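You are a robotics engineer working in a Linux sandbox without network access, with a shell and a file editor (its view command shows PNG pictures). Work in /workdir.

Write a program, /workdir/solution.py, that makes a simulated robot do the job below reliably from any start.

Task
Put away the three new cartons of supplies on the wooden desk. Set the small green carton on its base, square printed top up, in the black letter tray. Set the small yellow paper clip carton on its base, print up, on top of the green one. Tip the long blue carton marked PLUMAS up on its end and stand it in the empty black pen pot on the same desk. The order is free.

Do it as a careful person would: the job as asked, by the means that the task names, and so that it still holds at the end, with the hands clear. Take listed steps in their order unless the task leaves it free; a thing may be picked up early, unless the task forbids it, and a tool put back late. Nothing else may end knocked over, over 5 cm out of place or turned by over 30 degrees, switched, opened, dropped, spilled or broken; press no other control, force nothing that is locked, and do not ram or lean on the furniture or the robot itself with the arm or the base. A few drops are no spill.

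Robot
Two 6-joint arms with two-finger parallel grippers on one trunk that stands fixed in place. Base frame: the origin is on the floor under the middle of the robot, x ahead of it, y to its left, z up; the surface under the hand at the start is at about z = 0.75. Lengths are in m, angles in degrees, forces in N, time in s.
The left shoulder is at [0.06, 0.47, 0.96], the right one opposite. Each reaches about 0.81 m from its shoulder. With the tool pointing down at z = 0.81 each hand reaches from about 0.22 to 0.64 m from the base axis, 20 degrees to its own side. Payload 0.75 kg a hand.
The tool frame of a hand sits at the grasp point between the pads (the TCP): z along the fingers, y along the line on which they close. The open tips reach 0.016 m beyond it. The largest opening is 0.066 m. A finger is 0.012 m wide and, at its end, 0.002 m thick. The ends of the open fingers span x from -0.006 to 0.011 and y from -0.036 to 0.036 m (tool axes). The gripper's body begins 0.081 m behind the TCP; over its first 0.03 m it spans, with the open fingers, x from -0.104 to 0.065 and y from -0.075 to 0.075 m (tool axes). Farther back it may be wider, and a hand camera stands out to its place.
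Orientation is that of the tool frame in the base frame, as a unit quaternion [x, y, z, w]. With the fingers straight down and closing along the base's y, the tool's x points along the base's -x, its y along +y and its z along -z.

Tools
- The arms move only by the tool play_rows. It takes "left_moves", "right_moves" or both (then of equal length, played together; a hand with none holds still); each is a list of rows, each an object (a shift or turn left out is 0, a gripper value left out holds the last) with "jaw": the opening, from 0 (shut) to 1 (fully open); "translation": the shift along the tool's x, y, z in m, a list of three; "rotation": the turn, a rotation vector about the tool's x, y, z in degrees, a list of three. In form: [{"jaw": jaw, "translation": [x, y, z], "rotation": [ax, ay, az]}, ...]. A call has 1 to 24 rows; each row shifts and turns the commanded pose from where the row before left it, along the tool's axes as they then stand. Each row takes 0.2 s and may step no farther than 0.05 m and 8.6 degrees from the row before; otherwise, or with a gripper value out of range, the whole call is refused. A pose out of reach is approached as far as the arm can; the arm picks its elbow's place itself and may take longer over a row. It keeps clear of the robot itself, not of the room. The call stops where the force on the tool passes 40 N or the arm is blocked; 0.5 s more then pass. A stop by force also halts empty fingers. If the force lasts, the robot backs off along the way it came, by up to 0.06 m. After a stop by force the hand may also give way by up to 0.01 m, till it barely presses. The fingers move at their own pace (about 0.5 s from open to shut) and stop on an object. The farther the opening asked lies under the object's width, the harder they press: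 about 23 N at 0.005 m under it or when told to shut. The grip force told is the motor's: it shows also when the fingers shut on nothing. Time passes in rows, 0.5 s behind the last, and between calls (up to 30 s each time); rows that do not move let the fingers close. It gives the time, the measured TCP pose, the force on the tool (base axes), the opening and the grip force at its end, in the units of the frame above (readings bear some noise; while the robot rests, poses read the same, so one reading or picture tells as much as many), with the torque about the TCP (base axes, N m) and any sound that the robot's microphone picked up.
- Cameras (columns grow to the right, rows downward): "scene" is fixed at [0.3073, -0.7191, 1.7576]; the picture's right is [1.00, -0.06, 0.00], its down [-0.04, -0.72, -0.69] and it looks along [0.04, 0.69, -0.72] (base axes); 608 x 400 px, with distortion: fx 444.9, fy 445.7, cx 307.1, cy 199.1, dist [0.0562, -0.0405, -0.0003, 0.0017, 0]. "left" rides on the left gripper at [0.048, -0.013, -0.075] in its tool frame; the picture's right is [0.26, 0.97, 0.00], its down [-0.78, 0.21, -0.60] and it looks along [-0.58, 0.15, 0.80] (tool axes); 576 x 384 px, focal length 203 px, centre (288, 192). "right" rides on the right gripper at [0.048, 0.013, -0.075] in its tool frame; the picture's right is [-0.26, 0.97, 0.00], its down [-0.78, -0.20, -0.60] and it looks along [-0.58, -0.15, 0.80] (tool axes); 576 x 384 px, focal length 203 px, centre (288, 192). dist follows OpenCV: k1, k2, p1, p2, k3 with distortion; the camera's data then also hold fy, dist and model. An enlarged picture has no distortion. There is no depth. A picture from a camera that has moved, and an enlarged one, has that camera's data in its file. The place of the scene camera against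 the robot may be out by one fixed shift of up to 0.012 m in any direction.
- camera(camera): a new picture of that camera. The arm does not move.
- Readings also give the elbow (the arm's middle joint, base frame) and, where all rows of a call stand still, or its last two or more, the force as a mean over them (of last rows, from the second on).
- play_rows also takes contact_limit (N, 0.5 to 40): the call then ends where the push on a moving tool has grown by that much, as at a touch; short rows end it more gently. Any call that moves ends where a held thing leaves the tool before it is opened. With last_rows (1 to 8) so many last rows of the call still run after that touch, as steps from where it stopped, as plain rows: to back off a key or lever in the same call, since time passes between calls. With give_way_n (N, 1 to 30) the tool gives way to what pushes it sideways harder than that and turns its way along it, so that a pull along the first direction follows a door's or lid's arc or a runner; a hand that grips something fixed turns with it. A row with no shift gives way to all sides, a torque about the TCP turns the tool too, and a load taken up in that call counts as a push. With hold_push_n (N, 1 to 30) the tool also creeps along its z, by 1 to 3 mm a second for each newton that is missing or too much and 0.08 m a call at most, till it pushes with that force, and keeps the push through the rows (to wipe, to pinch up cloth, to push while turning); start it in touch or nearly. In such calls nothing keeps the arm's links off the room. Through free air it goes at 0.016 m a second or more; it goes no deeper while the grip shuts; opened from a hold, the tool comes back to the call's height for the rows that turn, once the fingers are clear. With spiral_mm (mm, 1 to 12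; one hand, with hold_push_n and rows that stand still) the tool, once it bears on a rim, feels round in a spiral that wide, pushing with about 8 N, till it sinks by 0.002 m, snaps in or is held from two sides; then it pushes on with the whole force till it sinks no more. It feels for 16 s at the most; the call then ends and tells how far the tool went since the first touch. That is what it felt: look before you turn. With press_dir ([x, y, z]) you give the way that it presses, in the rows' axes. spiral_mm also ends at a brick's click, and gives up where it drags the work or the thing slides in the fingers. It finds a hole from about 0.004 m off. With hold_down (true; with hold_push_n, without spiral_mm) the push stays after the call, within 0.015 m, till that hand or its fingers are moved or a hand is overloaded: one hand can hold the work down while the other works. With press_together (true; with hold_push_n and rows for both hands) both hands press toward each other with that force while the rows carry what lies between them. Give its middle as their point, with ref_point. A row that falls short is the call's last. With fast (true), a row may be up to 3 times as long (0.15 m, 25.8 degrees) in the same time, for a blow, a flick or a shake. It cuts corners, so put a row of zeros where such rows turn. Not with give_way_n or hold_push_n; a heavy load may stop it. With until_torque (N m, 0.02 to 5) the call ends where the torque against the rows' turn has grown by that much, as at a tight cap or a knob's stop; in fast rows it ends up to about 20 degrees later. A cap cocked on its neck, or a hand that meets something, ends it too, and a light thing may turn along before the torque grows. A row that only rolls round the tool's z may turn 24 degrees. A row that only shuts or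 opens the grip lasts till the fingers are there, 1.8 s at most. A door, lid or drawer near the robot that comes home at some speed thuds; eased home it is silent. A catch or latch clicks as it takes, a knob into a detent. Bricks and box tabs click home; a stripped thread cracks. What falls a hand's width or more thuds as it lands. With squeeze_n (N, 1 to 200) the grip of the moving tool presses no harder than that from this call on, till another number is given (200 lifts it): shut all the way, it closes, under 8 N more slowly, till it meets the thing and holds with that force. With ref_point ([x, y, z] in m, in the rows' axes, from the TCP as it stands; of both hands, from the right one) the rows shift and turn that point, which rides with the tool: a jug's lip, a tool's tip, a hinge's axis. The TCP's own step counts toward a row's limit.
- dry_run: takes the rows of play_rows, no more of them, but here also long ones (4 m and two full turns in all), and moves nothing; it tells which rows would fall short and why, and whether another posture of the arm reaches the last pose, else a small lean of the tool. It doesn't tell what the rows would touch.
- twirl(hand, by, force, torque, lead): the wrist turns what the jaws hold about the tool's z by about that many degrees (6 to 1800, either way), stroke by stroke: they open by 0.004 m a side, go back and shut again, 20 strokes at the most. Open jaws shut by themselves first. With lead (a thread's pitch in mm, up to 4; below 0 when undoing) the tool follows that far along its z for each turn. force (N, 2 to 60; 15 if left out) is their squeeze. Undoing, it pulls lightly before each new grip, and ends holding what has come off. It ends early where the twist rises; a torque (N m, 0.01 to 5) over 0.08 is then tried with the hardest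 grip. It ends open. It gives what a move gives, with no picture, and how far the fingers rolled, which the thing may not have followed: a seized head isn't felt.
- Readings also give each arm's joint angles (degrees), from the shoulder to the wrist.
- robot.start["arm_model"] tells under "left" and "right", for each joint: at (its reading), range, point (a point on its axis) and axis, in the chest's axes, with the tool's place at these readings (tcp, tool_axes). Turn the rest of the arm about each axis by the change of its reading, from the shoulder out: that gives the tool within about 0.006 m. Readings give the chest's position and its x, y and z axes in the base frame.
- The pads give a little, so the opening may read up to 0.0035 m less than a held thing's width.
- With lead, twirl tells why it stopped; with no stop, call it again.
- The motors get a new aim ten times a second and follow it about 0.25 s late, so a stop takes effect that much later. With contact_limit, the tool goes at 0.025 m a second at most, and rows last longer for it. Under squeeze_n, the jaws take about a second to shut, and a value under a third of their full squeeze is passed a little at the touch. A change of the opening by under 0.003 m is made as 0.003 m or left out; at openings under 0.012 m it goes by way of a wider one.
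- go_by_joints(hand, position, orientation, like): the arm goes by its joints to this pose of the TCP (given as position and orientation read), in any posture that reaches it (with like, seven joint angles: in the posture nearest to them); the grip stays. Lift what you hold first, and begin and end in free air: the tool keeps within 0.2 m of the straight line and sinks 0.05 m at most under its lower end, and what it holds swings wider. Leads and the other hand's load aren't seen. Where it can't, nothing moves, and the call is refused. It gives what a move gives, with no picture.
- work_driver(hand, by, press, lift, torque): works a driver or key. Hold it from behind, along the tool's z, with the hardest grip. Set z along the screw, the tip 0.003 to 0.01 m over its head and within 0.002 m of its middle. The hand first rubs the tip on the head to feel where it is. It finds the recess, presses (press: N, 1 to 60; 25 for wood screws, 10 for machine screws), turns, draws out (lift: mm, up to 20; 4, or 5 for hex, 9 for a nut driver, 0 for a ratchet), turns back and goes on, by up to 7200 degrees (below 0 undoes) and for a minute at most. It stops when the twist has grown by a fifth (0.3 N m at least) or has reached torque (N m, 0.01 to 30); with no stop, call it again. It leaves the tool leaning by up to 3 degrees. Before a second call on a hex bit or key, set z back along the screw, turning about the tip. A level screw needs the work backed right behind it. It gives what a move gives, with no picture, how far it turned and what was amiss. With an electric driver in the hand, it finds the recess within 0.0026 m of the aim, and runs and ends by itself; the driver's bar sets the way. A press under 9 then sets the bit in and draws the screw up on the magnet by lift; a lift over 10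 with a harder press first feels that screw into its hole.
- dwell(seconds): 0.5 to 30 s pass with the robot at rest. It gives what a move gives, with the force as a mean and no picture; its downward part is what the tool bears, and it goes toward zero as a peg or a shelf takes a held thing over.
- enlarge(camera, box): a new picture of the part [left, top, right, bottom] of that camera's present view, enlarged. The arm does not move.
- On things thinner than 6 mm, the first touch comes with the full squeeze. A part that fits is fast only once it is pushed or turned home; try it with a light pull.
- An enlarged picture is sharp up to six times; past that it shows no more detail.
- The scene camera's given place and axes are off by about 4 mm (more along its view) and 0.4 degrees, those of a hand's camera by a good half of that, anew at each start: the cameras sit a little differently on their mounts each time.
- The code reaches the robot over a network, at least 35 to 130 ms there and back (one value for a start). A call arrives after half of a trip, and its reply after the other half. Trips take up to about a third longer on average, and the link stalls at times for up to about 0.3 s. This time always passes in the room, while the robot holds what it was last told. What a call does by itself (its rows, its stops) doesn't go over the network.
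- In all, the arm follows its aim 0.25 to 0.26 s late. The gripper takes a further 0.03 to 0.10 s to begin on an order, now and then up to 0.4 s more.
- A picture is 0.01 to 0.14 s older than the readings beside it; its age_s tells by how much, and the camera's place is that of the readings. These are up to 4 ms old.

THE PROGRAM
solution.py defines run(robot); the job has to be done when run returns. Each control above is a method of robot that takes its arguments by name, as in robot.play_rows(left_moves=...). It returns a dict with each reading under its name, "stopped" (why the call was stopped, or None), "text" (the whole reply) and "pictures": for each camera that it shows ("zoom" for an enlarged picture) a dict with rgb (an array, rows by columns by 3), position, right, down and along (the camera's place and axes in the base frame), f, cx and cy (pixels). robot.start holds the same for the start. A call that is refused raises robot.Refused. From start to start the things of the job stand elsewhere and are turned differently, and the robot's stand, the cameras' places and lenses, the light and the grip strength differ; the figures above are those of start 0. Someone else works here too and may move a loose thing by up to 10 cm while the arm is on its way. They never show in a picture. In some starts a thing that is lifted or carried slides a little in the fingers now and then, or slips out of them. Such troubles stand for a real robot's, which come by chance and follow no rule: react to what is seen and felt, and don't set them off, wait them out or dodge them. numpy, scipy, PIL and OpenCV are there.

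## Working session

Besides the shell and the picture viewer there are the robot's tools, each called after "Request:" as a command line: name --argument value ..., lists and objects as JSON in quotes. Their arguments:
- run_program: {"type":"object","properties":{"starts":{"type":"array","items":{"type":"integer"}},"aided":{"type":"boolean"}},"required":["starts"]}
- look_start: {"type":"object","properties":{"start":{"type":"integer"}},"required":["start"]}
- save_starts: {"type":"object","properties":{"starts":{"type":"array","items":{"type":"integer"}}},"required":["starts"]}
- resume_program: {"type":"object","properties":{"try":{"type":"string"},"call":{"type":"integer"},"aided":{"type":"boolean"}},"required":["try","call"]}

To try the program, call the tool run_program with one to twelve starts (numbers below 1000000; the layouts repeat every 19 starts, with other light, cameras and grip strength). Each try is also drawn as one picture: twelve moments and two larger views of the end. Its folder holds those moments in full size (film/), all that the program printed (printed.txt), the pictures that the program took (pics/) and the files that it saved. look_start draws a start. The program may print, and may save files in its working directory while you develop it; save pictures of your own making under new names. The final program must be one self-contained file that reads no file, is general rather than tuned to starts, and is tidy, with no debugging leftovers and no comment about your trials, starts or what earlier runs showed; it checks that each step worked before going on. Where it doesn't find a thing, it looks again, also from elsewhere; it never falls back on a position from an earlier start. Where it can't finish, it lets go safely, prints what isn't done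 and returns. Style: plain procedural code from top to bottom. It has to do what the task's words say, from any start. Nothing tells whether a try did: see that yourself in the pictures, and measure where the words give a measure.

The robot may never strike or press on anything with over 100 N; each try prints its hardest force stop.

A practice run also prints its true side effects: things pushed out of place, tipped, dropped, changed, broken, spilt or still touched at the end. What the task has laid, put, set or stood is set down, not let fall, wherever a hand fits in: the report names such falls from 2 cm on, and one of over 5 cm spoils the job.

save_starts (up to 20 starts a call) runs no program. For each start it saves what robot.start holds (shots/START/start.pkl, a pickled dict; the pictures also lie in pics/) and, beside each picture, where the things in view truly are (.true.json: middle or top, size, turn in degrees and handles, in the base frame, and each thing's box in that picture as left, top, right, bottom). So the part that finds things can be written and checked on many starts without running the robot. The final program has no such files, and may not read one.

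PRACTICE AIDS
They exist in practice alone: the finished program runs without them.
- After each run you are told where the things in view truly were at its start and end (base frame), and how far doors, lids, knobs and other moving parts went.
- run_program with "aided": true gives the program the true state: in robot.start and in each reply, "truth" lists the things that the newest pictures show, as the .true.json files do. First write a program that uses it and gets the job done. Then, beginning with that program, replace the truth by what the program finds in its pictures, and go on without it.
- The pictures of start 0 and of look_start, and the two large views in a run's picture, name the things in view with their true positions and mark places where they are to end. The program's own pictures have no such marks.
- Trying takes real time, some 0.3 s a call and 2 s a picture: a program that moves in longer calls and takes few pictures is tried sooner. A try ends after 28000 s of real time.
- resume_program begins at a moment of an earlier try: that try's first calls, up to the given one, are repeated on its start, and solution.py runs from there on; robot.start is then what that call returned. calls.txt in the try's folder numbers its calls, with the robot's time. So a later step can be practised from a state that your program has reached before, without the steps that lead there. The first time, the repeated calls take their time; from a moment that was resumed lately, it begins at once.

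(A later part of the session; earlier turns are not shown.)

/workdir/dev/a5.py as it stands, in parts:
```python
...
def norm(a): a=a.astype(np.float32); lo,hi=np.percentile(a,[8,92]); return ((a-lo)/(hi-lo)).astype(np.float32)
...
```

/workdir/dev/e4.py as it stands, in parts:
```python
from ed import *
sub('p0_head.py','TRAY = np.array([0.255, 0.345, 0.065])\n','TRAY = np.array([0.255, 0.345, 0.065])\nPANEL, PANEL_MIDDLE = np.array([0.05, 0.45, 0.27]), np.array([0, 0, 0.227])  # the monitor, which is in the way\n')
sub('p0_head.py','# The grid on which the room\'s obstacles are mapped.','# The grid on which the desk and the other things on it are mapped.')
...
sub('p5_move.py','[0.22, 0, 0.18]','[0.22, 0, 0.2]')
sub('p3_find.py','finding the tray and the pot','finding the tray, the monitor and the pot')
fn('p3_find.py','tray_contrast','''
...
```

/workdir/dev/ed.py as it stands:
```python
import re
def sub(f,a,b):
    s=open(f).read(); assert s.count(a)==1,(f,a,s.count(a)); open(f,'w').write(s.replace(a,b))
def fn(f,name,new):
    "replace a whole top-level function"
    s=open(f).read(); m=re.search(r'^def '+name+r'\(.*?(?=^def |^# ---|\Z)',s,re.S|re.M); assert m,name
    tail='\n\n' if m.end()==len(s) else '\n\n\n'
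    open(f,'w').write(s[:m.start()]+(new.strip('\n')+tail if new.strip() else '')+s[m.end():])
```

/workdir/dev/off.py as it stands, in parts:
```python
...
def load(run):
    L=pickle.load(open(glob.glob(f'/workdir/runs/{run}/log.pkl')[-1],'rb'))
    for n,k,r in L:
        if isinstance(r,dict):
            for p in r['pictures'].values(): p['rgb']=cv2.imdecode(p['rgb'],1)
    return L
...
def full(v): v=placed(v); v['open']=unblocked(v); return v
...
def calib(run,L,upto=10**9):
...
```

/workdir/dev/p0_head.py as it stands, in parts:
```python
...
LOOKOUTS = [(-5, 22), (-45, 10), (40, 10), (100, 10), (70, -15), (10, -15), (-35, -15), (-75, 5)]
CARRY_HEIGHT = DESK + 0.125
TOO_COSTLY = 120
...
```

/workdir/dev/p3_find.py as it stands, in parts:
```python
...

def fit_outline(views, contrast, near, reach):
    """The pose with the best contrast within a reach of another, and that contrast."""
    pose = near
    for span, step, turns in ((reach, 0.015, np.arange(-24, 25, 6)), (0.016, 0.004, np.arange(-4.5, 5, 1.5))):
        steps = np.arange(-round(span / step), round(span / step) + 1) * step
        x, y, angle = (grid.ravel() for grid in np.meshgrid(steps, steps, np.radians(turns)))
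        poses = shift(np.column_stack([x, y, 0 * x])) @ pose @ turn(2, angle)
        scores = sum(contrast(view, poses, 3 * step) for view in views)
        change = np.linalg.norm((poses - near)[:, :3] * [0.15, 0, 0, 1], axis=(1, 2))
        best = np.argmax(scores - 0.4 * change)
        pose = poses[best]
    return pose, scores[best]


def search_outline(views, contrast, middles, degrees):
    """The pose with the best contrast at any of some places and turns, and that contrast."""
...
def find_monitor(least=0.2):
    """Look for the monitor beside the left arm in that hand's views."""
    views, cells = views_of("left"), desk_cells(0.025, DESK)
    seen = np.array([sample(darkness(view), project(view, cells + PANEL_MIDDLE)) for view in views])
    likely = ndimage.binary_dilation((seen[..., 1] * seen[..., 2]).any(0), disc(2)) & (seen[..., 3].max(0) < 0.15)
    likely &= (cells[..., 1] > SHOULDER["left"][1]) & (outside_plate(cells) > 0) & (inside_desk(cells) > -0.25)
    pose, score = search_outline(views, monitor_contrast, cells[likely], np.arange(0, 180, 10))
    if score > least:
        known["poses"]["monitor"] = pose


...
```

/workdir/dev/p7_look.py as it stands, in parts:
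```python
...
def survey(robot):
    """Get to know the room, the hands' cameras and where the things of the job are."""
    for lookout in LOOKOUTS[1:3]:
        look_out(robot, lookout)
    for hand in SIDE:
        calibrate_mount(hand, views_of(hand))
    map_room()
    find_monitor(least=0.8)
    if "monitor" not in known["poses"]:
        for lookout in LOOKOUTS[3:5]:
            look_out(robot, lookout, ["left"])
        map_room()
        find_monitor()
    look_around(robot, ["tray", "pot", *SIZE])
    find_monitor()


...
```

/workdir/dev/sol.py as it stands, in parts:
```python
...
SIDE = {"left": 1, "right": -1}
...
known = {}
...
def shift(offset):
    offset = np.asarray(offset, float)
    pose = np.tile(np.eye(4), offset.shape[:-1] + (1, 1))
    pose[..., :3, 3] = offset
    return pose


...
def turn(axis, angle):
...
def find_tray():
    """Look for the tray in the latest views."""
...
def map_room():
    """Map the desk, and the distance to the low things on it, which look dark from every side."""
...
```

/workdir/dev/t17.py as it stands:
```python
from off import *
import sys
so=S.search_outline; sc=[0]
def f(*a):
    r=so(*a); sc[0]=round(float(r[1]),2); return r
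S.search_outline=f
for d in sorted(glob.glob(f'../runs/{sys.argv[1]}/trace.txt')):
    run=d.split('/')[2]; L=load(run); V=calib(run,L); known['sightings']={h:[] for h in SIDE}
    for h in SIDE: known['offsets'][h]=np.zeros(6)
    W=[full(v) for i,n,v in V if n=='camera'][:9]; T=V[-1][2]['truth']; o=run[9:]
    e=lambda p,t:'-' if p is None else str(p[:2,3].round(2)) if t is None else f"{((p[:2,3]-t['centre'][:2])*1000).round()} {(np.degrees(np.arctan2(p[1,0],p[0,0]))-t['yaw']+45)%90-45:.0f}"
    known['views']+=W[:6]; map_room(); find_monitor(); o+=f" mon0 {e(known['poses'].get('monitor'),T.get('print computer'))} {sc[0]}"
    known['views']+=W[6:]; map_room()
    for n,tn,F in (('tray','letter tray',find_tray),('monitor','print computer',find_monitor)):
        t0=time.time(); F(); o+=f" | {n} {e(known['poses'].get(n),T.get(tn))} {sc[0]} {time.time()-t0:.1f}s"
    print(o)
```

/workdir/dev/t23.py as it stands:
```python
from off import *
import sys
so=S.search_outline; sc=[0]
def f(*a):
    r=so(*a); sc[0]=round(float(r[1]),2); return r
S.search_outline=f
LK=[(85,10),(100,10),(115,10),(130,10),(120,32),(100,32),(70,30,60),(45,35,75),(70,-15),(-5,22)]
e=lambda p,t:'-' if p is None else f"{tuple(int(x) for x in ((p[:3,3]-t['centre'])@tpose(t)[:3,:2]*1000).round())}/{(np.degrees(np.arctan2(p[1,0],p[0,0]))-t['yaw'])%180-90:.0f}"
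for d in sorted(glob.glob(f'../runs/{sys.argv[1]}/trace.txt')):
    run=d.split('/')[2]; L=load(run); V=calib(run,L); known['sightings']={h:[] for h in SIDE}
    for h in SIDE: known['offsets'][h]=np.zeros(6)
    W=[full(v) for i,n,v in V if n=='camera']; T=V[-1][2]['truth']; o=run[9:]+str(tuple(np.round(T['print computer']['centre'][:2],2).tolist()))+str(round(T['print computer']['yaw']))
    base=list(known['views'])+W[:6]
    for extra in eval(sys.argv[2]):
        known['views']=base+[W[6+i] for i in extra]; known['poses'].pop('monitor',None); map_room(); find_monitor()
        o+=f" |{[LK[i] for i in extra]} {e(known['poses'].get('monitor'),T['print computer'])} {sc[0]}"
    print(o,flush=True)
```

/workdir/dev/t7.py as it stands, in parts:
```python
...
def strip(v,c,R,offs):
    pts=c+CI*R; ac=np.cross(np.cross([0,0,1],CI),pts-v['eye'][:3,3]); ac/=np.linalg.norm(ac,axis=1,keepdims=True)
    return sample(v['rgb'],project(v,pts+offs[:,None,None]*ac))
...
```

View /workdir/m.png

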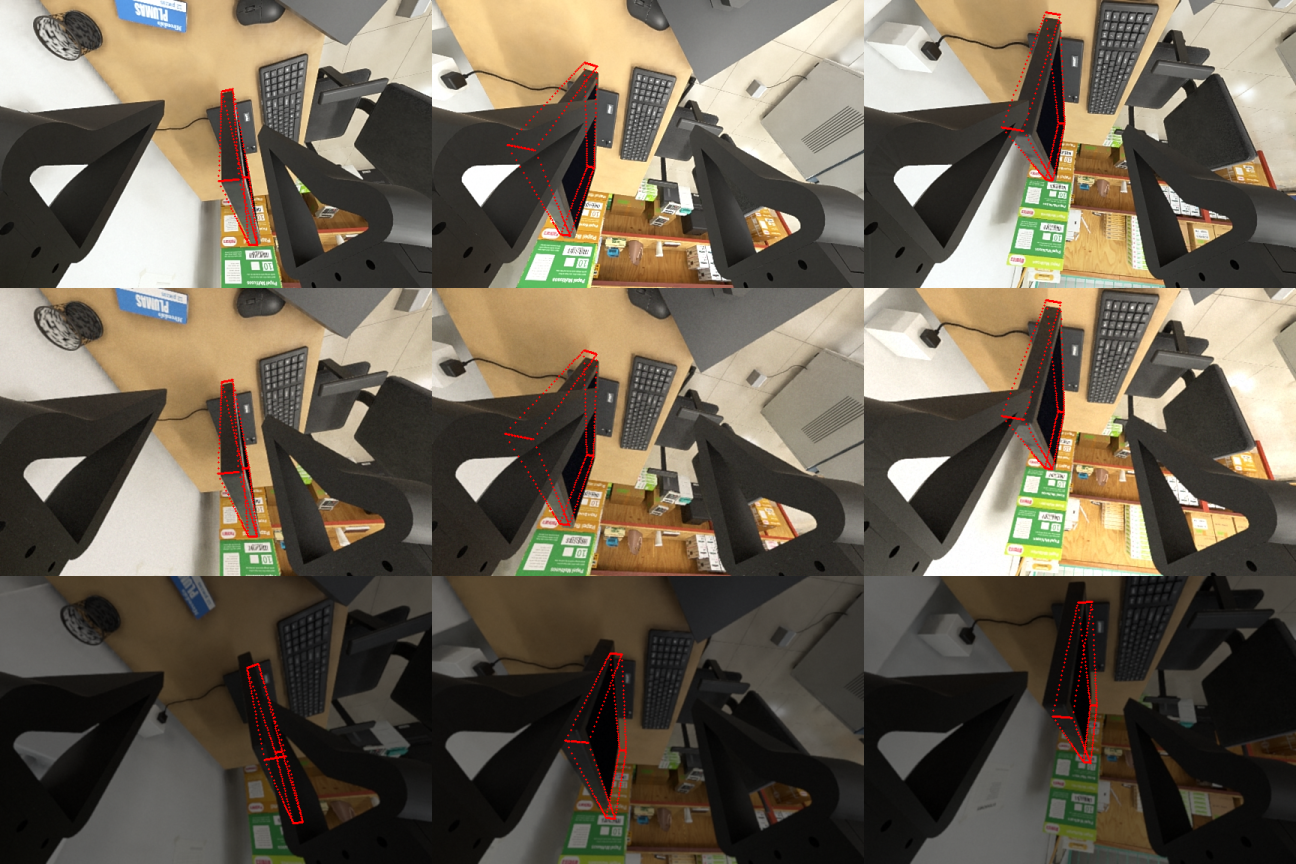

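```bash
cd /workdir/dev && mkdir -p bak5 && cp p?_*.py bak5/ && python3 - <<'EOF'
from ed import *
fn('p3_find.py','search_outline','''def search_outline(views, contrast, middles, degrees, guesses=()):
    """The pose with the best contrast near any of some places and turns or some guesses, and that contrast."""
    guesses = list(guesses)
    if len(middles):
        poses = (shift(middles) @ turn(2, np.radians(degrees))[:, None]).reshape(-1, 4, 4)
        scores = np.ravel([sum(contrast(view, part, 0.06) for view in views) for part in np.split(poses, 3)])
        for _ in range(4):
            guesses.append(poses[np.argmax(scores)])
            scores[outline_change(poses, guesses[-1]) < 0.06] = -np.inf
    return max((fit_outline(views, contrast, guess, 0.045) for guess in guesses),
               key=lambda entry: entry[1], default=(np.eye(4), 0))
''')
sub('p3_find.py','''        change = np.linalg.norm((poses - near)[:, :3] * [0.15, 0, 0, 1], axis=(1, 2))
        best = np.argmax(scores - 0.4 * change)
''','''        best = np.argmax(scores - 0.4 * outline_change(poses, near))
''')
sub('p3_find.py','''def fit_outline(''','''def outline_change(poses, before):
    """About how far each pose moves the outline from where it was."""
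    return np.linalg.norm((poses - before)[:, :3] * [0.15, 0, 0, 1], axis=(1, 2))


def fit_outline(''')
sub('p3_find.py','''    pose, score = search_outline(views, monitor_contrast, cells[likely], np.arange(0, 180, 10))
''','''    so_far = [pose for name, pose in known["poses"].items() if name == "monitor"]
    pose, score = search_outline(views, monitor_contrast, cells[likely], np.arange(0, 180, 10), so_far)
''')
EOF
python3 build.py; time (for s in 141 145 150 160 183 188 202; do python3 t23.py 020_start$s "[[4],[3],[2],[4,3],[4,1],[3,1],[4,2]]" > /tmp/o$s.txt 2>&1 & done; wait); cat /tmp/o{141,145,150,160,183,188,202}.txt | sed 's/\[[^]]*\]//g'
```

```text
141(-0.18, 0.98)-51 | (-89, -16)/-1 1.23 | (-86, -20)/-2 0.96 | (-14, -19)/1 1.2 | (-92, -14)/-2 2.17 | (-11, -15)/1 1.9 | (-3, -15)/2 1.73 | (-104, -15)/-2 2.38
145(-0.31, 0.88)-39 | (32, -1)/0 0.82 | (32, -1)/-1 0.77 | (43, 10)/-2 0.62 | (35, -2)/-1 1.52 | (35, -2)/0 0.97 | (30, -1)/-1 0.92 | (34, 1)/0 1.34
150(-0.28, 0.92)-40 | (41, 6)/-2 1.1 | (44, 5)/-2 1.03 | (50, 8)/0 0.98 | (40, 6)/-2 2.14 | (45, 8)/0 1.37 | (41, 11)/-2 1.29 | (50, 8)/0 2.05
160(-0.18, 0.98)-51 | (-154, -6)/-2 1.26 | (-112, -14)/-3 0.92 | (-17, -16)/1 1.17 | (-138, -11)/-2 2.17 | (-11, -7)/2 1.91 | (-6, -15)/1 1.7 | (-114, -9)/-2 2.35
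183(-0.31, 0.88)-39 | (36, -4)/0 0.82 | (24, 7)/-3 0.97 | (42, 3)/2 0.61 | (32, 2)/-1 1.75 | (36, -4)/0 0.98 | (27, 2)/-2 1.12 | (34, 4)/0 1.36
188(-0.28, 0.92)-40 | (43, 1)/-2 0.62 | (-7, -3)/-7 0.8 | (14, 13)/2 0.85 | (59, 5)/-2 1.34 | (48, 5)/0 0.9 | (61, 7)/-2 1.02 | (40, 0)/-2 1.4
202(-0.31, 0.88)-39 | (36, -2)/-1 0.81 | (24, 8)/-1 0.78 | (33, 11)/-2 0.64 | (35, -2)/-1 1.55 | (36, -2)/0 0.97 | (31, 5)/-1 0.94 | (25, 2)/0 1.29
real	0m34.621s
user	1m1.138s
sys	0m4.170s
```

```bash
cd /workdir/dev && for d in ../runs/01[5689]_*/trace.txt; do s=$(echo $d | sed 's/.*start\([0-9]*\).*/\1/'); echo "$((s%19)) $s $(grep 'search_outline monitor' $d | sed 's/.*monitor //; s/\[[^]]*\] err//; s/\.0//g; s/, -1[78][0-9]\]/]/; s/yaw.*//' | tr '\n' '|')"; done | sort -n
```

```text
0 114 1.37  [-5, -18] |2.75  [-3, -15] |2.84  [-23, 7] |
0 57 1.38  [-3, -19] |2.37  [-3, -15] |2.50  [-24, 7] |
1 115 14  [-15, 5] |1.89  [-11, 9] |1.98  [-14, 2] |
1 58 1.22  [-19, 1] |1.99  [-15, 5] |2.11  [-10, 2] |
1 77 1.15  [-19, -3] |1.93  [-10, 7] |28  [-11, -3] |
2 116 1.34  [-43, 29] |1.70  [-38, 32] |1.74  [-8, 20] |
2 59 1.32  [-39, 32] |1.67  [-38, 31] |1.71  [-4, 18] |
3 117 1.27  [6, 4] |2.21  [5, 8] |3.24  [-27, 7] |
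3 41 1.27  [2, -3] |2.20  [2, -3] |2.25  [-27, 3] |
4 118 0.79 [0.52, 0.94]  |0.79 [0.52, 0.94]  |18 [0.52, 0.94]  (1.2s)|1.87 [0.59, 1]  (2.2s)|
4 42 0.84 [0.51, 0.93]  |1.14 [0.5, 0.92]  |1.82 [0.6, 1]  (1.2s)|
5 119 1.27  [-16, -12] |1.72  [-12, -9] |1.84  [-24, -2] |1.84  [-24, -2] |
5 43 1.32  [-21, -19] |1.77  [-21, -15] |1.86  [-25, 3] |
6 120 1.43 [0.52, 0.97]  |1.86 [0.52, 0.99]  |1.90 [0.46, 11]  (1.2s)|1.90 [0.46, 11]  (1.3s)|
6 44 1.55 [0.52, 0.98]  |1.99 [0.53, 1]  |20 [0.46, 12]  (1s)|
7 102 1.40 [0.45, 14]  |1.59 [0.46, 14]  |1.69 [0.41, 0.99]  (1.2s)|
7 45 1.39 [0.45, 14]  |1.64 [0.45, 15]  |1.74 [0.42, 11]  |
7 64 1.40 [0.44, 14]  |1.61 [0.45, 14]  |1.72 [0.42, 11]  (1.1s)|
8 122 0.12 [-03, 0.73]  |0.76  [-25, 15] |0.76  [-25, 15] |0.84  [1, -19] |
8 141 0.44 [0.37, 1.17]  |0.80  [-17, 3] |0.80  [-17, 3] |0.79  [-4, -10] |0.49  [-95, 101] |
8 46 0.14 [-02, 0.73]  |0.82  [-5, -5] |0.82  [-5, -5] |0.84  [9, -29] |
8 65 0.13 [-02, 0.72]  |0.81  [5, -25] |0.81  [5, -25] |0.86  [-2, -26] |
9 47 1.41 [0.45, 0.97]  |1.66 [0.45, 0.99]  |1.76 [0.46, 1]  (1.2s)|
10 48 1.54  [-32, 21] |2.63  [-32, 25] |2.63  [-19, 2] |
11 49 1.27  [-15, 11] |1.84  [-13, 10] |28  [-13, -7] |
12 126 0.47 [0.35, 1.1]  |0.48  [10, -74] |0.91  [10, -74] |0.90  [-15, -70] |
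12 145 0.19 [0.17, 0.49]  |0.32  [-9, -112] |0.32  [-9, -112] |0.24  [112, -260] |0.23  [108, -260] |
12 164 0.27 [0.14, 0.45]  |0.48  [-6, -78] |0.48  [-6, -78] |0.48  [-15, -70] |0.51  [-27, -78] |
12 50 0.40 [0.34, 19]  |0.38  [6, -47] |0.38  [6, -47] |0.22  [119, -257] |
12 69 0.22 [0.17, 0.43]  |0.39  [10, -74] |0.39  [10, -74] |0.42  [-7, -78] |
13 51 1.18  [-15, 17] |1.93  [-19, -1] |1.99  [-20, 4] |
14 52 0.95 [0.47, 0.93]  |1.30 [0.47, 0.93]  |1.85 [0.46, 0.98]  (1.6s)|
15 53 1.36  [-15, 12] |2.26  [-16, 11] |2.42  [-30, -0] |
16 54 12  [-31, 34] |1.81  [-27, -18] |1.93  [-23, 12] |
17 112 0.24 [0.17, 0.49]  |0.47  [22, -94] |0.47  [22, -94] |0.49  [-20, -81] |
17 131 0.51 [0.3, 0.95]  |0.52  [30, -71] |0.52  [30, -71] |0.50  [-7, -56] |0.46  [19, -5] |
17 150 0.25 [0.16, 0.49]  |0.43  [42, -47] |0.43  [42, -47] |0.55  [11, -12] |0.53  [-15, -80] |
17 169 0.28 [0.35, 1.14]  |0.44  [18, -95] |0.44  [18, -95] |0.47  [18, -11] |0.49  [-15, -80] |
17 55 0.24 [0.17, 0.49]  |0.48  [18, -90] |0.48  [18, -90] |0.47  [26, -19] |
17 74 0.27 [0.17, 0.48]  |0.47  [18, -90] |0.47  [18, -90] |0.51  [-28, -80] |
18 113 0.98 [0.47, 0.91]  |1.27 [0.49, 0.91]  |1.79  [2, 34] |
18 56 10 [0.49, 0.92]  |1.31 [0.49, 0.91]  |1.67  [3, 35] |
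```

```bash
cd /workdir/dev && python3 - <<'EOF'
from ed import *
sub('p0_head.py','''CARRY_HEIGHT =''','''REAR_LOOKOUTS = [(100, 10), (120, 32)]
CARRY_HEIGHT =''')
sub('p7_look.py','for lookout in LOOKOUTS[3:5]:','for lookout in REAR_LOOKOUTS:')
EOF
python3 build.py wrap.py; (python3 t17.py '015_*' > /tmp/a.txt &  python3 t17.py '016_*' > /tmp/b.txt; wait); cat /tmp/a.txt /tmp/b.txt
```

```text
41 mon0 [6. 1.] -3 1.26 | tray [ -8. -18.] 0 3.41 1.1s | monitor [3. 4.] -3 2.2 1.3s
42 mon0 [0.51 0.94] 0.79 | tray [3. 2.] -0 3.0 1.1s | monitor [0.52 0.9 ] 1.1 1.1s
43 mon0 [-20.  -8.] -3 1.34 | tray [ 1. -8.] 0 2.46 1.2s | monitor [-20. -11.] -3 1.8 1.0s
44 mon0 [0.52 0.98] 1.54 | tray [  3. -13.] 1 3.05 1.2s | monitor [0.53 0.99] 1.99 1.0s
45 mon0 [0.45 1.04] 1.4 | tray [  5. -18.] -1 2.84 1.1s | monitor [0.45 1.04] 1.65 0.9s
46 mon0 - 0.14 | tray [30. -0.] 0 3.24 1.1s | monitor [-5. -5.] 2 0.82 0.7s
47 mon0 [0.45 0.97] 1.41 | tray [ 1. 21.] 1 2.16 1.1s | monitor [0.45 0.99] 1.67 1.0s
48 mon0 [-32.  22.] 1 1.54 | tray [-8.  5.] -0 3.2 1.3s | monitor [-34.  25.] -0 2.63 1.0s
49 mon0 [-16.  19.] -2 1.23 | tray [ 2. 19.] 0 2.86 1.1s | monitor [-13.   7.] 0 1.79 1.1s
50 mon0 - 0.16 | tray [ 13. -11.] -0 2.82 1.1s | monitor [ -12. -105.] -45 0.31 0.7s
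55 mon0 [ 445. -435.] -14 0.23 | tray [ 4. 10.] 1 2.14 1.1s | monitor [ 399. -461.] -12 0.31 0.7s
58 mon0 [-19.   1.] 0 1.22 | tray [29. 23.] -2 1.67 1.0s | monitor [-13.   4.] 1 2.01 1.1s
51 mon0 [-19.  13.] 1 1.22 | tray [-11. -30.] -0 2.42 1.2s | monitor [-15.  14.] 1 2.04 1.1s
52 mon0 [0.47 0.94] 0.92 | tray [-5. -0.] -0 2.55 1.0s | monitor [0.47 0.93] 1.23 1.0s
53 mon0 [-14.  12.] 0 1.47 | tray [-3. -6.] 0 2.75 1.2s | monitor [-16.  11.] 2 2.35 1.1s
54 mon0 [-24.  -3.] -1 1.15 | tray [ 14. -22.] -1 2.5 1.2s | monitor [-24.   1.] -1 1.83 1.0s
56 mon0 [-46. -10.] -18 0.96 | tray [ 0. -5.] -2 2.09 1.1s | monitor [-37. -52.] -7 1.38 1.1s
57 mon0 [  2. -13.] -2 1.43 | tray [1. 1.] -0 1.72 1.0s | monitor [ -2. -14.] -2 2.41 1.1s
59 mon0 [-40.  31.] -1 1.21 | tray [ -6. -32.] -2 2.06 1.1s | monitor [-40.  29.] -0 1.57 0.9s
64 mon0 [0.44 1.04] 1.38 | tray [ 5. -6.] -1 2.57 1.1s | monitor [0.46 1.05] 1.62 0.9s
65 mon0 - 0.15 | tray [-1. -1.] 0 2.18 1.0s | monitor [  4. -24.] 3 0.82 0.7s
69 mon0 [ 480. -452.] 4 0.23 | tray [-11.  73.] 1 2.12 1.0s | monitor [ 442. -434.] -6 0.28 0.6s
74 mon0 [ 448. -439.] -13 0.26 | tray - 1.24 1.0s | monitor [  -2. -152.] 40 0.32 0.8s
77 mon0 [-21.  -5.] -1 1.15 | tray [2. 9.] -0 2.27 1.2s | monitor [-20.   1.] 0 1.95 1.2s
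```

```bash
cd /workdir/dev && cat > t25.py <<'EOF'
from off import *
import sys
so=S.search_outline; sc=[0]
def f(*a):
    r=so(*a); sc[0]=round(float(r[1]),2); return r
S.search_outline=f
for run in sys.argv[1:]:
    L=load(run); V=calib(run,L); known['sightings']={h:[] for h in SIDE}
    for h in SIDE: known['offsets'][h]=np.zeros(6)
    W=[full(v) for i,n,v in V if n=='camera'][:11]; T=V[-1][2]['truth']; o=run[9:]
    e=lambda p,t:'-' if p is None else str(p[:2,3].round(2)) if t is None else f"{((p[:2,3]-t['centre'][:2])*1000).round()} {(np.degrees(np.arctan2(p[1,0],p[0,0]))-t['yaw']+45)%90-45:.0f}"
    known['views']+=W; map_room(); find_tray(); print(run,e(known['poses'].get('tray'),T.get('letter tray')),sc[0], [l.strip() for l in open(f'../runs/{run}/trace.txt') if 'search_outline tray' in l])
EOF
python3 t25.py 016_start69 016_start74 015_start50 015_start55 015_start46 016_start65
```

```text
016_start69 [-11.  73.] 1 2.16 ['[25 40s] search_outline tray 1.22 [0.73, 0.29] err [1.0, 16.0, -32.0] yaw 2.5']
016_start74 - 1.18 ['[25 39s] search_outline tray 0.88 [0.77, 0.32] err [-6.0, -23.0, -32.0] yaw 179.5', '[34 48s] search_outline tray 1.20 [0.77, 0.33] err [-6.0, -19.0, -32.0] yaw 179.5']
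015_start50 [ 10. -11.] 1 2.52 ['[25 39s] search_outline tray 2.10 [0.74, 0.26] err [9.0, -11.0, -32.0] yaw 1.0']
015_start55 [ 6. 12.] -1 1.81 ['[25 40s] search_outline tray 1.17 [0.79, 0.37] err [22.0, 26.0, -32.0] yaw -78.5']
015_start46 [30.  4.] 0 2.75 ['[25 39s] search_outline tray 2.63 [0.71, 0.27] err [30.0, -0.0, -32.0] yaw 0.5']
016_start65 [-1. -1.] 0 2.34 ['[25 40s] search_outline tray 1.57 [0.7, 0.23] err [26.0, -36.0, -32.0] yaw -179.5']
```

Request:
run_program --starts '[141,145,188,202,198,207,221,213]' --aided true

```text
start 141: the program ran to its end; ended at 275 s after 163 calls; force stops 0; side effects: none; picture: runs/021_start141/film.png
truly, at the start (base frame, m): eyelet box middle [0.457, 0.053, 0.77], turned 58.0 degrees; letter tray middle [0.678, 0.267, 0.782], turned -143.0 degrees; paper clip box middle [0.353, -0.071, 0.763], turned 169.0 degrees; pen box middle [0.176, 0.718, 0.762], turned 13.0 degrees; pen pot middle [0.336, 0.833, 0.799], turned -165.0 degrees; notepad middle [0.185, 0.356, 0.754], turned 29.0 degrees; handset middle [0.351, 0.571, 0.816], turned -61.0 degrees; desk phone zero key middle [0.368, 0.468, 0.788], slid to -0.0 (shut 0.0, open 0.002); desk phone nine key middle [0.394, 0.46, 0.794], slid to -0.0 (shut 0.0, open 0.002); desk phone middle [0.388, 0.519, 0.793], turned -61.0 degrees; computer mouse middle [-0.05, 0.614, 0.769], turned -57.0 degrees
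truly, at the end (base frame, m): eyelet box middle [0.673, 0.293, 0.774], turned 157.0 degrees; letter tray middle [0.678, 0.267, 0.783], turned -143.0 degrees; paper clip box middle [0.678, 0.296, 0.807], turned 158.0 degrees; pen box middle [0.337, 0.835, 0.831], turned 123.0 degrees; pen pot middle [0.336, 0.833, 0.799], turned -165.0 degrees; handset middle [0.351, 0.571, 0.816], turned -61.0 degrees; desk phone nine key middle [0.394, 0.46, 0.794], slid to -0.0 (shut 0.0, open 0.002); desk phone middle [0.388, 0.519, 0.793], turned -61.0 degrees; notepad middle [0.185, 0.356, 0.754], turned 29.0 degrees
truly, parts that move: desk phone zero key slides from 0 (shut) to 2 (open) mm: -0 at the start, -0 to -0 on the way, -0 at the end; desk phone nine key slides from 0 (shut) to 2 (open) mm: -0 at the start, -0 to -0 on the way, -0 at the end; top desk pedestal drawer slides from 0 (shut) to 405 (open) mm: 0 at the start, 0 to 0 on the way, 0 at the end; middle desk pedestal drawer slides from 0 (shut) to 405 (open) mm: 0 at the start, 0 to 0 on the way, 0 at the end
Trouble: the left arm was stopped: stopped in row 9 (left hand): the held thing left the tool; the commanded pose is now the measured one.

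start 145: the program ran to its end; ended at 274 s after 165 calls; force stops 0; side effects: none; picture: runs/021_start145/film.png
truly, at the start (base frame, m): eyelet box middle [0.299, 0.117, 0.77], turned 129.0 degrees; letter tray middle [0.728, 0.275, 0.782], turned 68.0 degrees; paper clip box middle [0.489, 0.023, 0.763], turned 92.0 degrees; pen box middle [0.073, 0.639, 0.762], turned -71.0 degrees; pen pot middle [0.108, 0.793, 0.799], turned -58.0 degrees; handset middle [0.301, 0.588, 0.816], turned -49.0 degrees; desk phone zero key middle [0.338, 0.49, 0.788], slid to -0.0 (shut 0.0, open 0.002); notepad middle [0.182, 0.343, 0.754], turned 41.0 degrees; desk phone nine key middle [0.366, 0.487, 0.794], slid to -0.0 (shut 0.0, open 0.002); desk phone middle [0.347, 0.544, 0.793], turned -49.0 degrees
truly, at the end (base frame, m): eyelet box middle [0.663, 0.3, 0.774], turned -36.0 degrees; letter tray middle [0.728, 0.275, 0.783], turned 68.0 degrees; paper clip box middle [0.665, 0.3, 0.807], turned 144.0 degrees; pen box middle [0.109, 0.793, 0.831], turned 147.0 degrees; pen pot middle [0.108, 0.793, 0.799], turned -58.0 degrees; handset middle [0.301, 0.588, 0.816], turned -49.0 degrees; desk phone zero key middle [0.338, 0.49, 0.788], slid to -0.0 (shut 0.0, open 0.002); desk phone nine key middle [0.366, 0.487, 0.794], slid to -0.0 (shut 0.0, open 0.002); desk phone middle [0.347, 0.544, 0.793], turned -49.0 degrees; notepad middle [0.182, 0.343, 0.754], turned 41.0 degrees
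truly, parts that move: desk phone zero key slides from 0 (shut) to 2 (open) mm: -0 at the start, -0 to -0 on the way, -0 at the end; desk phone nine key slides from 0 (shut) to 2 (open) mm: -0 at the start, -0 to -0 on the way, -0 at the end; top desk pedestal drawer slides from 0 (shut) to 405 (open) mm: 0 at the start, 0 to 0 on the way, 0 at the end; middle desk pedestal drawer slides from 0 (shut) to 405 (open) mm: 0 at the start, 0 to 0 on the way, 0 at the end
Trouble: the left arm was stopped: stopped in row 10 (left hand): the held thing left the tool; the commanded pose is now the measured one.

start 188: the program ran to its end; ended at 261 s after 149 calls; force stops 0; side effects: none; picture: runs/021_start188/film.png
truly, at the start (base frame, m): eyelet box middle [0.46, 0.191, 0.77], turned 43.0 degrees; letter tray middle [0.771, 0.348, 0.782], turned 32.0 degrees; paper clip box middle [0.401, 0.104, 0.763], turned 180.0 degrees; pen box middle [0.075, 0.704, 0.762], turned -31.0 degrees; pen pot middle [0.25, 0.874, 0.799], turned 175.0 degrees; notepad middle [0.196, 0.367, 0.754], turned 40.0 degrees; desk phone zero key middle [0.354, 0.511, 0.788], slid to -0.0 (shut 0.0, open 0.002); handset middle [0.319, 0.609, 0.816], turned -50.0 degrees; desk phone nine key middle [0.382, 0.507, 0.794], slid to -0.0 (shut 0.0, open 0.002); desk phone middle [0.365, 0.564, 0.793], turned -50.0 degrees; computer mouse middle [-0.082, 0.569, 0.769], turned -48.0 degrees
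truly, at the end (base frame, m): eyelet box middle [0.67, 0.379, 0.774], turned -74.0 degrees; letter tray middle [0.765, 0.346, 0.783], turned 32.0 degrees; paper clip box middle [0.67, 0.381, 0.807], turned 17.0 degrees; pen box middle [0.25, 0.879, 0.831], turned -41.0 degrees; pen pot middle [0.25, 0.874, 0.799], turned 175.0 degrees; handset middle [0.319, 0.609, 0.816], turned -50.0 degrees; desk phone zero key middle [0.354, 0.511, 0.788], slid to -0.0 (shut 0.0, open 0.002); desk phone nine key middle [0.382, 0.507, 0.794], slid to -0.0 (shut 0.0, open 0.002); notepad middle [0.196, 0.367, 0.754], turned 40.0 degrees; desk phone middle [0.365, 0.564, 0.793], turned -50.0 degrees
truly, parts that move: desk phone zero key slides from 0 (shut) to 2 (open) mm: -0 at the start, -0 to -0 on the way, -0 at the end; desk phone nine key slides from 0 (shut) to 2 (open) mm: -0 at the start, -0 to -0 on the way, -0 at the end; top desk pedestal drawer slides from 0 (shut) to 405 (open) mm: 0 at the start, 0 to 0 on the way, 0 at the end; middle desk pedestal drawer slides from 0 (shut) to 405 (open) mm: 0 at the start, 0 to 0 on the way, 0 at the end

start 202: the program ran to its end; ended at 325 s after 191 calls; force stops 0; side effects: none; picture: runs/021_start202/film.png
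truly, at the start (base frame, m): eyelet box middle [0.299, 0.117, 0.77], turned 129.0 degrees; letter tray middle [0.728, 0.275, 0.782], turned 68.0 degrees; paper clip box middle [0.489, 0.023, 0.763], turned 92.0 degrees; pen box middle [0.073, 0.639, 0.762], turned -71.0 degrees; pen pot middle [0.108, 0.793, 0.799], turned -58.0 degrees; handset middle [0.301, 0.588, 0.816], turned -49.0 degrees; desk phone zero key middle [0.338, 0.49, 0.788], slid to -0.0 (shut 0.0, open 0.002); notepad middle [0.182, 0.343, 0.754], turned 41.0 degrees; desk phone nine key middle [0.366, 0.487, 0.794], slid to -0.0 (shut 0.0, open 0.002); desk phone middle [0.347, 0.544, 0.793], turned -49.0 degrees; computer mouse middle [-0.099, 0.54, 0.769], turned -47.0 degrees
truly, at the end (base frame, m): eyelet box middle [0.711, 0.318, 0.774], turned 68.0 degrees; letter tray middle [0.728, 0.275, 0.783], turned 68.0 degrees; paper clip box middle [0.711, 0.315, 0.807], turned 159.0 degrees; pen box middle [0.112, 0.795, 0.831], turned 163.0 degrees; pen pot middle [0.108, 0.793, 0.799], turned -58.0 degrees; handset middle [0.301, 0.588, 0.816], turned -49.0 degrees; desk phone nine key middle [0.366, 0.487, 0.794], slid to -0.0 (shut 0.0, open 0.002); desk phone zero key middle [0.338, 0.49, 0.788], slid to -0.0 (shut 0.0, open 0.002); desk phone middle [0.347, 0.544, 0.793], turned -49.0 degrees; notepad middle [0.182, 0.343, 0.754], turned 41.0 degrees
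truly, parts that move: desk phone zero key slides from 0 (shut) to 2 (open) mm: -0 at the start, -0 to -0 on the way, -0 at the end; desk phone nine key slides from 0 (shut) to 2 (open) mm: -0 at the start, -0 to -0 on the way, -0 at the end; top desk pedestal drawer slides from 0 (shut) to 405 (open) mm: 0 at the start, 0 to 0 on the way, 0 at the end; middle desk pedestal drawer slides from 0 (shut) to 405 (open) mm: 0 at the start, 0 to 0 on the way, 0 at the end; print computer print key slides from 0 (shut) to 3 (open) mm: -0 at the start, -0 to -0 on the way, -0 at the end
Trouble: the left arm was stopped: stopped in row 8 (left hand): the held thing left the tool; the commanded pose is now the measured one.

start 198: the program ran to its end; ended at 234 s after 149 calls; force stops 0; side effects: none; picture: runs/021_start198/film.png
truly, at the start (base frame, m): eyelet box middle [0.457, 0.053, 0.77], turned 58.0 degrees; letter tray middle [0.678, 0.267, 0.782], turned -143.0 degrees; paper clip box middle [0.353, -0.071, 0.763], turned 169.0 degrees; pen box middle [0.176, 0.718, 0.762], turned 13.0 degrees; pen pot middle [0.336, 0.833, 0.799], turned -165.0 degrees; notepad middle [0.185, 0.356, 0.754], turned 29.0 degrees; handset middle [0.351, 0.571, 0.816], turned -61.0 degrees; desk phone zero key middle [0.368, 0.468, 0.788], slid to -0.0 (shut 0.0, open 0.002); desk phone nine key middle [0.394, 0.46, 0.794], slid to -0.0 (shut 0.0, open 0.002); desk phone middle [0.388, 0.519, 0.793], turned -61.0 degrees; computer mouse middle [-0.05, 0.614, 0.769], turned -57.0 degrees
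truly, at the end (base frame, m): eyelet box middle [0.625, 0.312, 0.774], turned 113.0 degrees; letter tray middle [0.678, 0.267, 0.783], turned -143.0 degrees; paper clip box middle [0.625, 0.313, 0.807], turned -157.0 degrees; pen box middle [0.339, 0.831, 0.831], turned -58.0 degrees; pen pot middle [0.336, 0.832, 0.799], turned -165.0 degrees; handset middle [0.351, 0.571, 0.816], turned -61.0 degrees; desk phone zero key middle [0.368, 0.468, 0.788], slid to -0.0 (shut 0.0, open 0.002); desk phone nine key middle [0.394, 0.46, 0.794], slid to -0.0 (shut 0.0, open 0.002); desk phone middle [0.388, 0.519, 0.793], turned -61.0 degrees; notepad middle [0.185, 0.356, 0.754], turned 29.0 degrees
truly, parts that move: desk phone zero key slides from 0 (shut) to 2 (open) mm: -0 at the start, -0 to -0 on the way, -0 at the end; desk phone nine key slides from 0 (shut) to 2 (open) mm: -0 at the start, -0 to -0 on the way, -0 at the end; top desk pedestal drawer slides from 0 (shut) to 405 (open) mm: 0 at the start, 0 to 0 on the way, 0 at the end; middle desk pedestal drawer slides from 0 (shut) to 405 (open) mm: 0 at the start, 0 to 0 on the way, 0 at the end

start 207: the program ran to its end; ended at 362 s after 214 calls; force stops 0; side effects: none; picture: runs/021_start207/film.png
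truly, at the start (base frame, m): eyelet box middle [0.46, 0.191, 0.77], turned 43.0 degrees; letter tray middle [0.771, 0.348, 0.782], turned 32.0 degrees; paper clip box middle [0.401, 0.104, 0.763], turned 180.0 degrees; pen box middle [0.075, 0.704, 0.762], turned -31.0 degrees; pen pot middle [0.25, 0.874, 0.799], turned 175.0 degrees; notepad middle [0.196, 0.367, 0.754], turned 40.0 degrees; desk phone zero key middle [0.354, 0.511, 0.788], slid to -0.0 (shut 0.0, open 0.002); handset middle [0.319, 0.609, 0.816], turned -50.0 degrees; desk phone nine key middle [0.382, 0.507, 0.794], slid to -0.0 (shut 0.0, open 0.002); desk phone middle [0.365, 0.564, 0.793], turned -50.0 degrees
truly, at the end (base frame, m): eyelet box middle [0.694, 0.387, 0.774], turned 31.0 degrees; letter tray middle [0.771, 0.348, 0.783], turned 32.0 degrees; paper clip box middle [0.695, 0.387, 0.807], turned -179.0 degrees; pen box middle [0.251, 0.876, 0.831], turned 136.0 degrees; pen pot middle [0.25, 0.874, 0.799], turned 175.0 degrees; handset middle [0.319, 0.609, 0.816], turned -50.0 degrees; desk phone nine key middle [0.382, 0.507, 0.794], slid to -0.0 (shut 0.0, open 0.002); notepad middle [0.196, 0.367, 0.754], turned 40.0 degrees; desk phone middle [0.365, 0.564, 0.793], turned -50.0 degrees
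truly, parts that move: desk phone zero key slides from 0 (shut) to 2 (open) mm: -0 at the start, -0 to -0 on the way, -0 at the end; desk phone nine key slides from 0 (shut) to 2 (open) mm: -0 at the start, -0 to -0 on the way, -0 at the end; top desk pedestal drawer slides from 0 (shut) to 405 (open) mm: 0 at the start, 0 to 0 on the way, 0 at the end; middle desk pedestal drawer slides from 0 (shut) to 405 (open) mm: 0 at the start, 0 to 0 on the way, 0 at the end; print computer print key slides from 0 (shut) to 3 (open) mm: -0 at the start, -0 to -0 on the way, -0 at the end
Trouble: the left arm was stopped: stopped in row 8 (left hand): the held thing left the tool; the commanded pose is now the measured one.
Trouble: the left arm was stopped: stopped in row 7 (left hand): the held thing left the tool; the commanded pose is now the measured one.
Trouble: the left arm was stopped: stopped in row 8 (left hand): the held thing left the tool; the commanded pose is now the measured one.

start 221: the program ran to its end; ended at 278 s after 173 calls; force stops 0; side effects: none; picture: runs/021_start221/film.png
truly, at the start (base frame, m): eyelet box middle [0.299, 0.117, 0.77], turned 129.0 degrees; letter tray middle [0.728, 0.275, 0.782], turned 68.0 degrees; paper clip box middle [0.489, 0.023, 0.763], turned 92.0 degrees; pen box middle [0.073, 0.639, 0.762], turned -71.0 degrees; pen pot middle [0.108, 0.793, 0.799], turned -58.0 degrees; handset middle [0.301, 0.588, 0.816], turned -49.0 degrees; desk phone zero key middle [0.338, 0.49, 0.788], slid to -0.0 (shut 0.0, open 0.002); notepad middle [0.182, 0.343, 0.754], turned 41.0 degrees; desk phone nine key middle [0.366, 0.487, 0.794], slid to -0.0 (shut 0.0, open 0.002); desk phone middle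 [0.347, 0.544, 0.793], turned -49.0 degrees
truly, at the end (base frame, m): eyelet box middle [0.668, 0.306, 0.774], turned -38.0 degrees; letter tray middle [0.728, 0.275, 0.783], turned 68.0 degrees; paper clip box middle [0.673, 0.306, 0.807], turned 143.0 degrees; pen box middle [0.106, 0.794, 0.831], turned 143.0 degrees; pen pot middle [0.108, 0.793, 0.799], turned -58.0 degrees; handset middle [0.301, 0.588, 0.816], turned -49.0 degrees; desk phone middle [0.347, 0.544, 0.793], turned -49.0 degrees; notepad middle [0.182, 0.343, 0.754], turned 41.0 degrees
truly, parts that move: desk phone zero key slides from 0 (shut) to 2 (open) mm: -0 at the start, -0 to -0 on the way, -0 at the end; desk phone nine key slides from 0 (shut) to 2 (open) mm: -0 at the start, -0 to -0 on the way, -0 at the end; print computer print key slides from 0 (shut) to 3 (open) mm: -0 at the start, -0 to -0 on the way, -0 at the end

start 213: the program ran to its end; ended at 242 s after 143 calls; force stops 0; side effects: none; picture: runs/021_start213/film.png
truly, at the start (base frame, m): eyelet box middle [0.475, -0.285, 0.77], turned -178.0 degrees; letter tray middle [0.733, -0.331, 0.782], turned -123.0 degrees; paper clip box middle [0.37, -0.352, 0.763], turned 70.0 degrees; pen box middle [0.592, 0.356, 0.762], turned -100.0 degrees; pen pot middle [0.707, 0.313, 0.799], turned -105.0 degrees; notepad middle [0.445, 0.099, 0.754], turned -11.0 degrees; desk phone zero key middle [0.657, 0.068, 0.788], slid to -0.0 (shut 0.0, open 0.002); desk phone nine key middle [0.672, 0.045, 0.794], slid to -0.0 (shut 0.0, open 0.002); handset middle [0.711, 0.159, 0.816], turned -101.0 degrees
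truly, at the end (base frame, m): eyelet box middle [0.656, -0.323, 0.774], turned -65.0 degrees; letter tray middle [0.733, -0.331, 0.783], turned -123.0 degrees; paper clip box middle [0.654, -0.322, 0.807], turned 41.0 degrees; pen box middle [0.706, 0.313, 0.831], turned 95.0 degrees; pen pot middle [0.707, 0.313, 0.799], turned -105.0 degrees; computer mouse middle [0.43, 0.449, 0.769], turned -99.0 degrees
truly, parts that move: desk phone zero key slides from 0 (shut) to 2 (open) mm: -0 at the start, -0 to -0 on the way, -0 at the end; desk phone nine key slides from 0 (shut) to 2 (open) mm: -0 at the start, -0 to -0 on the way, -0 at the end
```

```bash
cd /workdir/dev && for d in ../runs/021_*/trace.txt; do s=$(echo $d | sed 's/.*start\([0-9]*\).*/\1/'); echo "$((s%19)) $s $(grep 'search_outline' $d | sed 's/.*search_outline //; s/\[[^]]*\] err//; s/\.0,/,/g; s/, -[0-9]*\.0\]/]/; s/yaw.*//' | tr '\n' '|')"; done | sort -n; python3 audit.py '021_*'; python3 clear.py '021_*'; grep -n 'tray\|fit_outline' ../runs/021_start188/trace.txt
```

```text
4 213 monitor 0.69 [0.51, 0.93]  |monitor 0.69 [0.51, 0.93]  (1.2s)|tray 1.77  [2, 6] |monitor 0.98 [0.51, 0.92]  (1.8s)|monitor 1.82 [0.6, 0.99]  (3.4s)|monitor 1.82 [0.6, 0.99]  (3.4s)|
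8 141 monitor 0.46 [0.36, 1.14]  |monitor 1.92  [-20, 4] |tray 1.62  [18, 5] |monitor 1.92  [-20, 4] |monitor 1.94  [-12, -12] |monitor 1.94  [-12, -12] |
8 198 monitor 0.14 [-0, 0.68]  |monitor 1.88  [-20, -0] |tray 2.72  [14, -7] |monitor 1.88  [-20, -0] |monitor 1.92  [-1, -19] |monitor 1.91  [-4, -12] |
12 145 monitor 0.18 [0.17, 0.48]  |monitor 0.97  [26, -23] |tray 2.16  [5, -15] |monitor 0.97  [26, -23] |monitor 0.90  [4, -23] |monitor 0.92  [6, -24] |
12 202 monitor 0.27 [0.14, 0.45]  |monitor 0.97  [27, -20] |tray 1.21  [10, -7] |monitor 0.97  [27, -20] |monitor 0.94  [6, -28] |monitor 0.94  [9, -27] |
12 221 monitor 0.21 [0.3, 1.03]  |monitor 0.97  [31, -20] |tray 1.06  [26, 4] |monitor 0.97  [31, -20] |monitor 0.94  [2, -24] |monitor 0.93  [6, -24] |
17 188 monitor 0.37 [0.25, 0.57]  |monitor 1.01  [43, -27] |tray 2.06  [19, -2] |monitor 1.01  [43, -27] |monitor 1.01  [9, -30] |monitor 1.03  [-2, -19] |
17 207 monitor 0.24 [0.17, 0.49]  |monitor 1.31  [43, -26] |tray 1.39  [29, 25] |monitor 1.31  [43, -26] |monitor 1.34  [2, -18] |monitor 1.32  [-10, -1] |
021_start141 80:STOP [0.351,-0.063,0.763] t0
021_start145 15:clipboard [-173,104,60] t0 | 21:clipboard [173,-104,-60] t0 | 115:STOP [-0.032,0.74,0.762] t0
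021_start188 61:letter tray [-2,0,0] t0 | 67:letter tray [-2,-1,0] t0 | 98:G [2,-1,0] t0 | 100:G [2,-4,0] t0 | 100:rel Y [1,-4,0] t0
021_start198 88:grip Y [1,2,0] t0
021_start202 15:clipboard [-173,104,60] t0 | 21:clipboard [173,-104,-60] t0 | 43:G [54,19,0] t0 | 44:G [14,6,0] t0 | 102:STOP [0.481,0.032,0.763] t0 | 140:rel Y [0,0,-2] t-1 | 184:clipboard [-173,104,60] t0 | 185:clipboard [173,-104,-60] t0
021_start207 34:G [17,76,0] t0 | 49:grip G [2,-1,0] t0 | 51:STOP [0.469,0.268,0.77] t0 | 68:G [5,1,0] t0 | 72:grip G [2,-2,0] t0 | 104:STOP [0.398,0.107,0.763] t0 | 125:grip Y [0,-2,0] t0 | 127:STOP [0.393,0.109,0.763] t0
021_start213 77:grip Y [2,0,0] t0
021_start221 
021_start141 phone 17@84b11 pot 19@150b0
021_start145 phone -9@156b22 pot 7@114b8 tray 15@64b8
021_start188 pot -6@141b3 tray 5@68b13
021_start198 phone 27@107b10 pot 20@141b11 tray 19@72b8
021_start202 pot 13@159b8 tray 14@120b8
021_start207 pot 11@206b13 tray 17@87b20
021_start213 pot 8@135b3 tray 22@48b4
021_start221 pot 10@162b2 tray 9@90b8
14:[26 43s] search_outline tray 2.06 [0.79, 0.35] err [19.0, -2.0, -32.0] yaw 1.0 (1.2s)
48:[57 92s] fit_outline 0.57 moved 4 err [-11.0, 10.0, -32.0] yaw -2.0 
49:[57 92s] fit_outline 0.57 moved 4 err [-11.0, 10.0, -32.0] yaw -2.0 
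63:[71 108s] fit_outline 0.60 moved 12 err [-17.0, 12.0, -33.0] yaw -0.5 
64:[71 108s] fit_outline 0.60 moved 12 err [-17.0, 12.0, -33.0] yaw -0.5 
```

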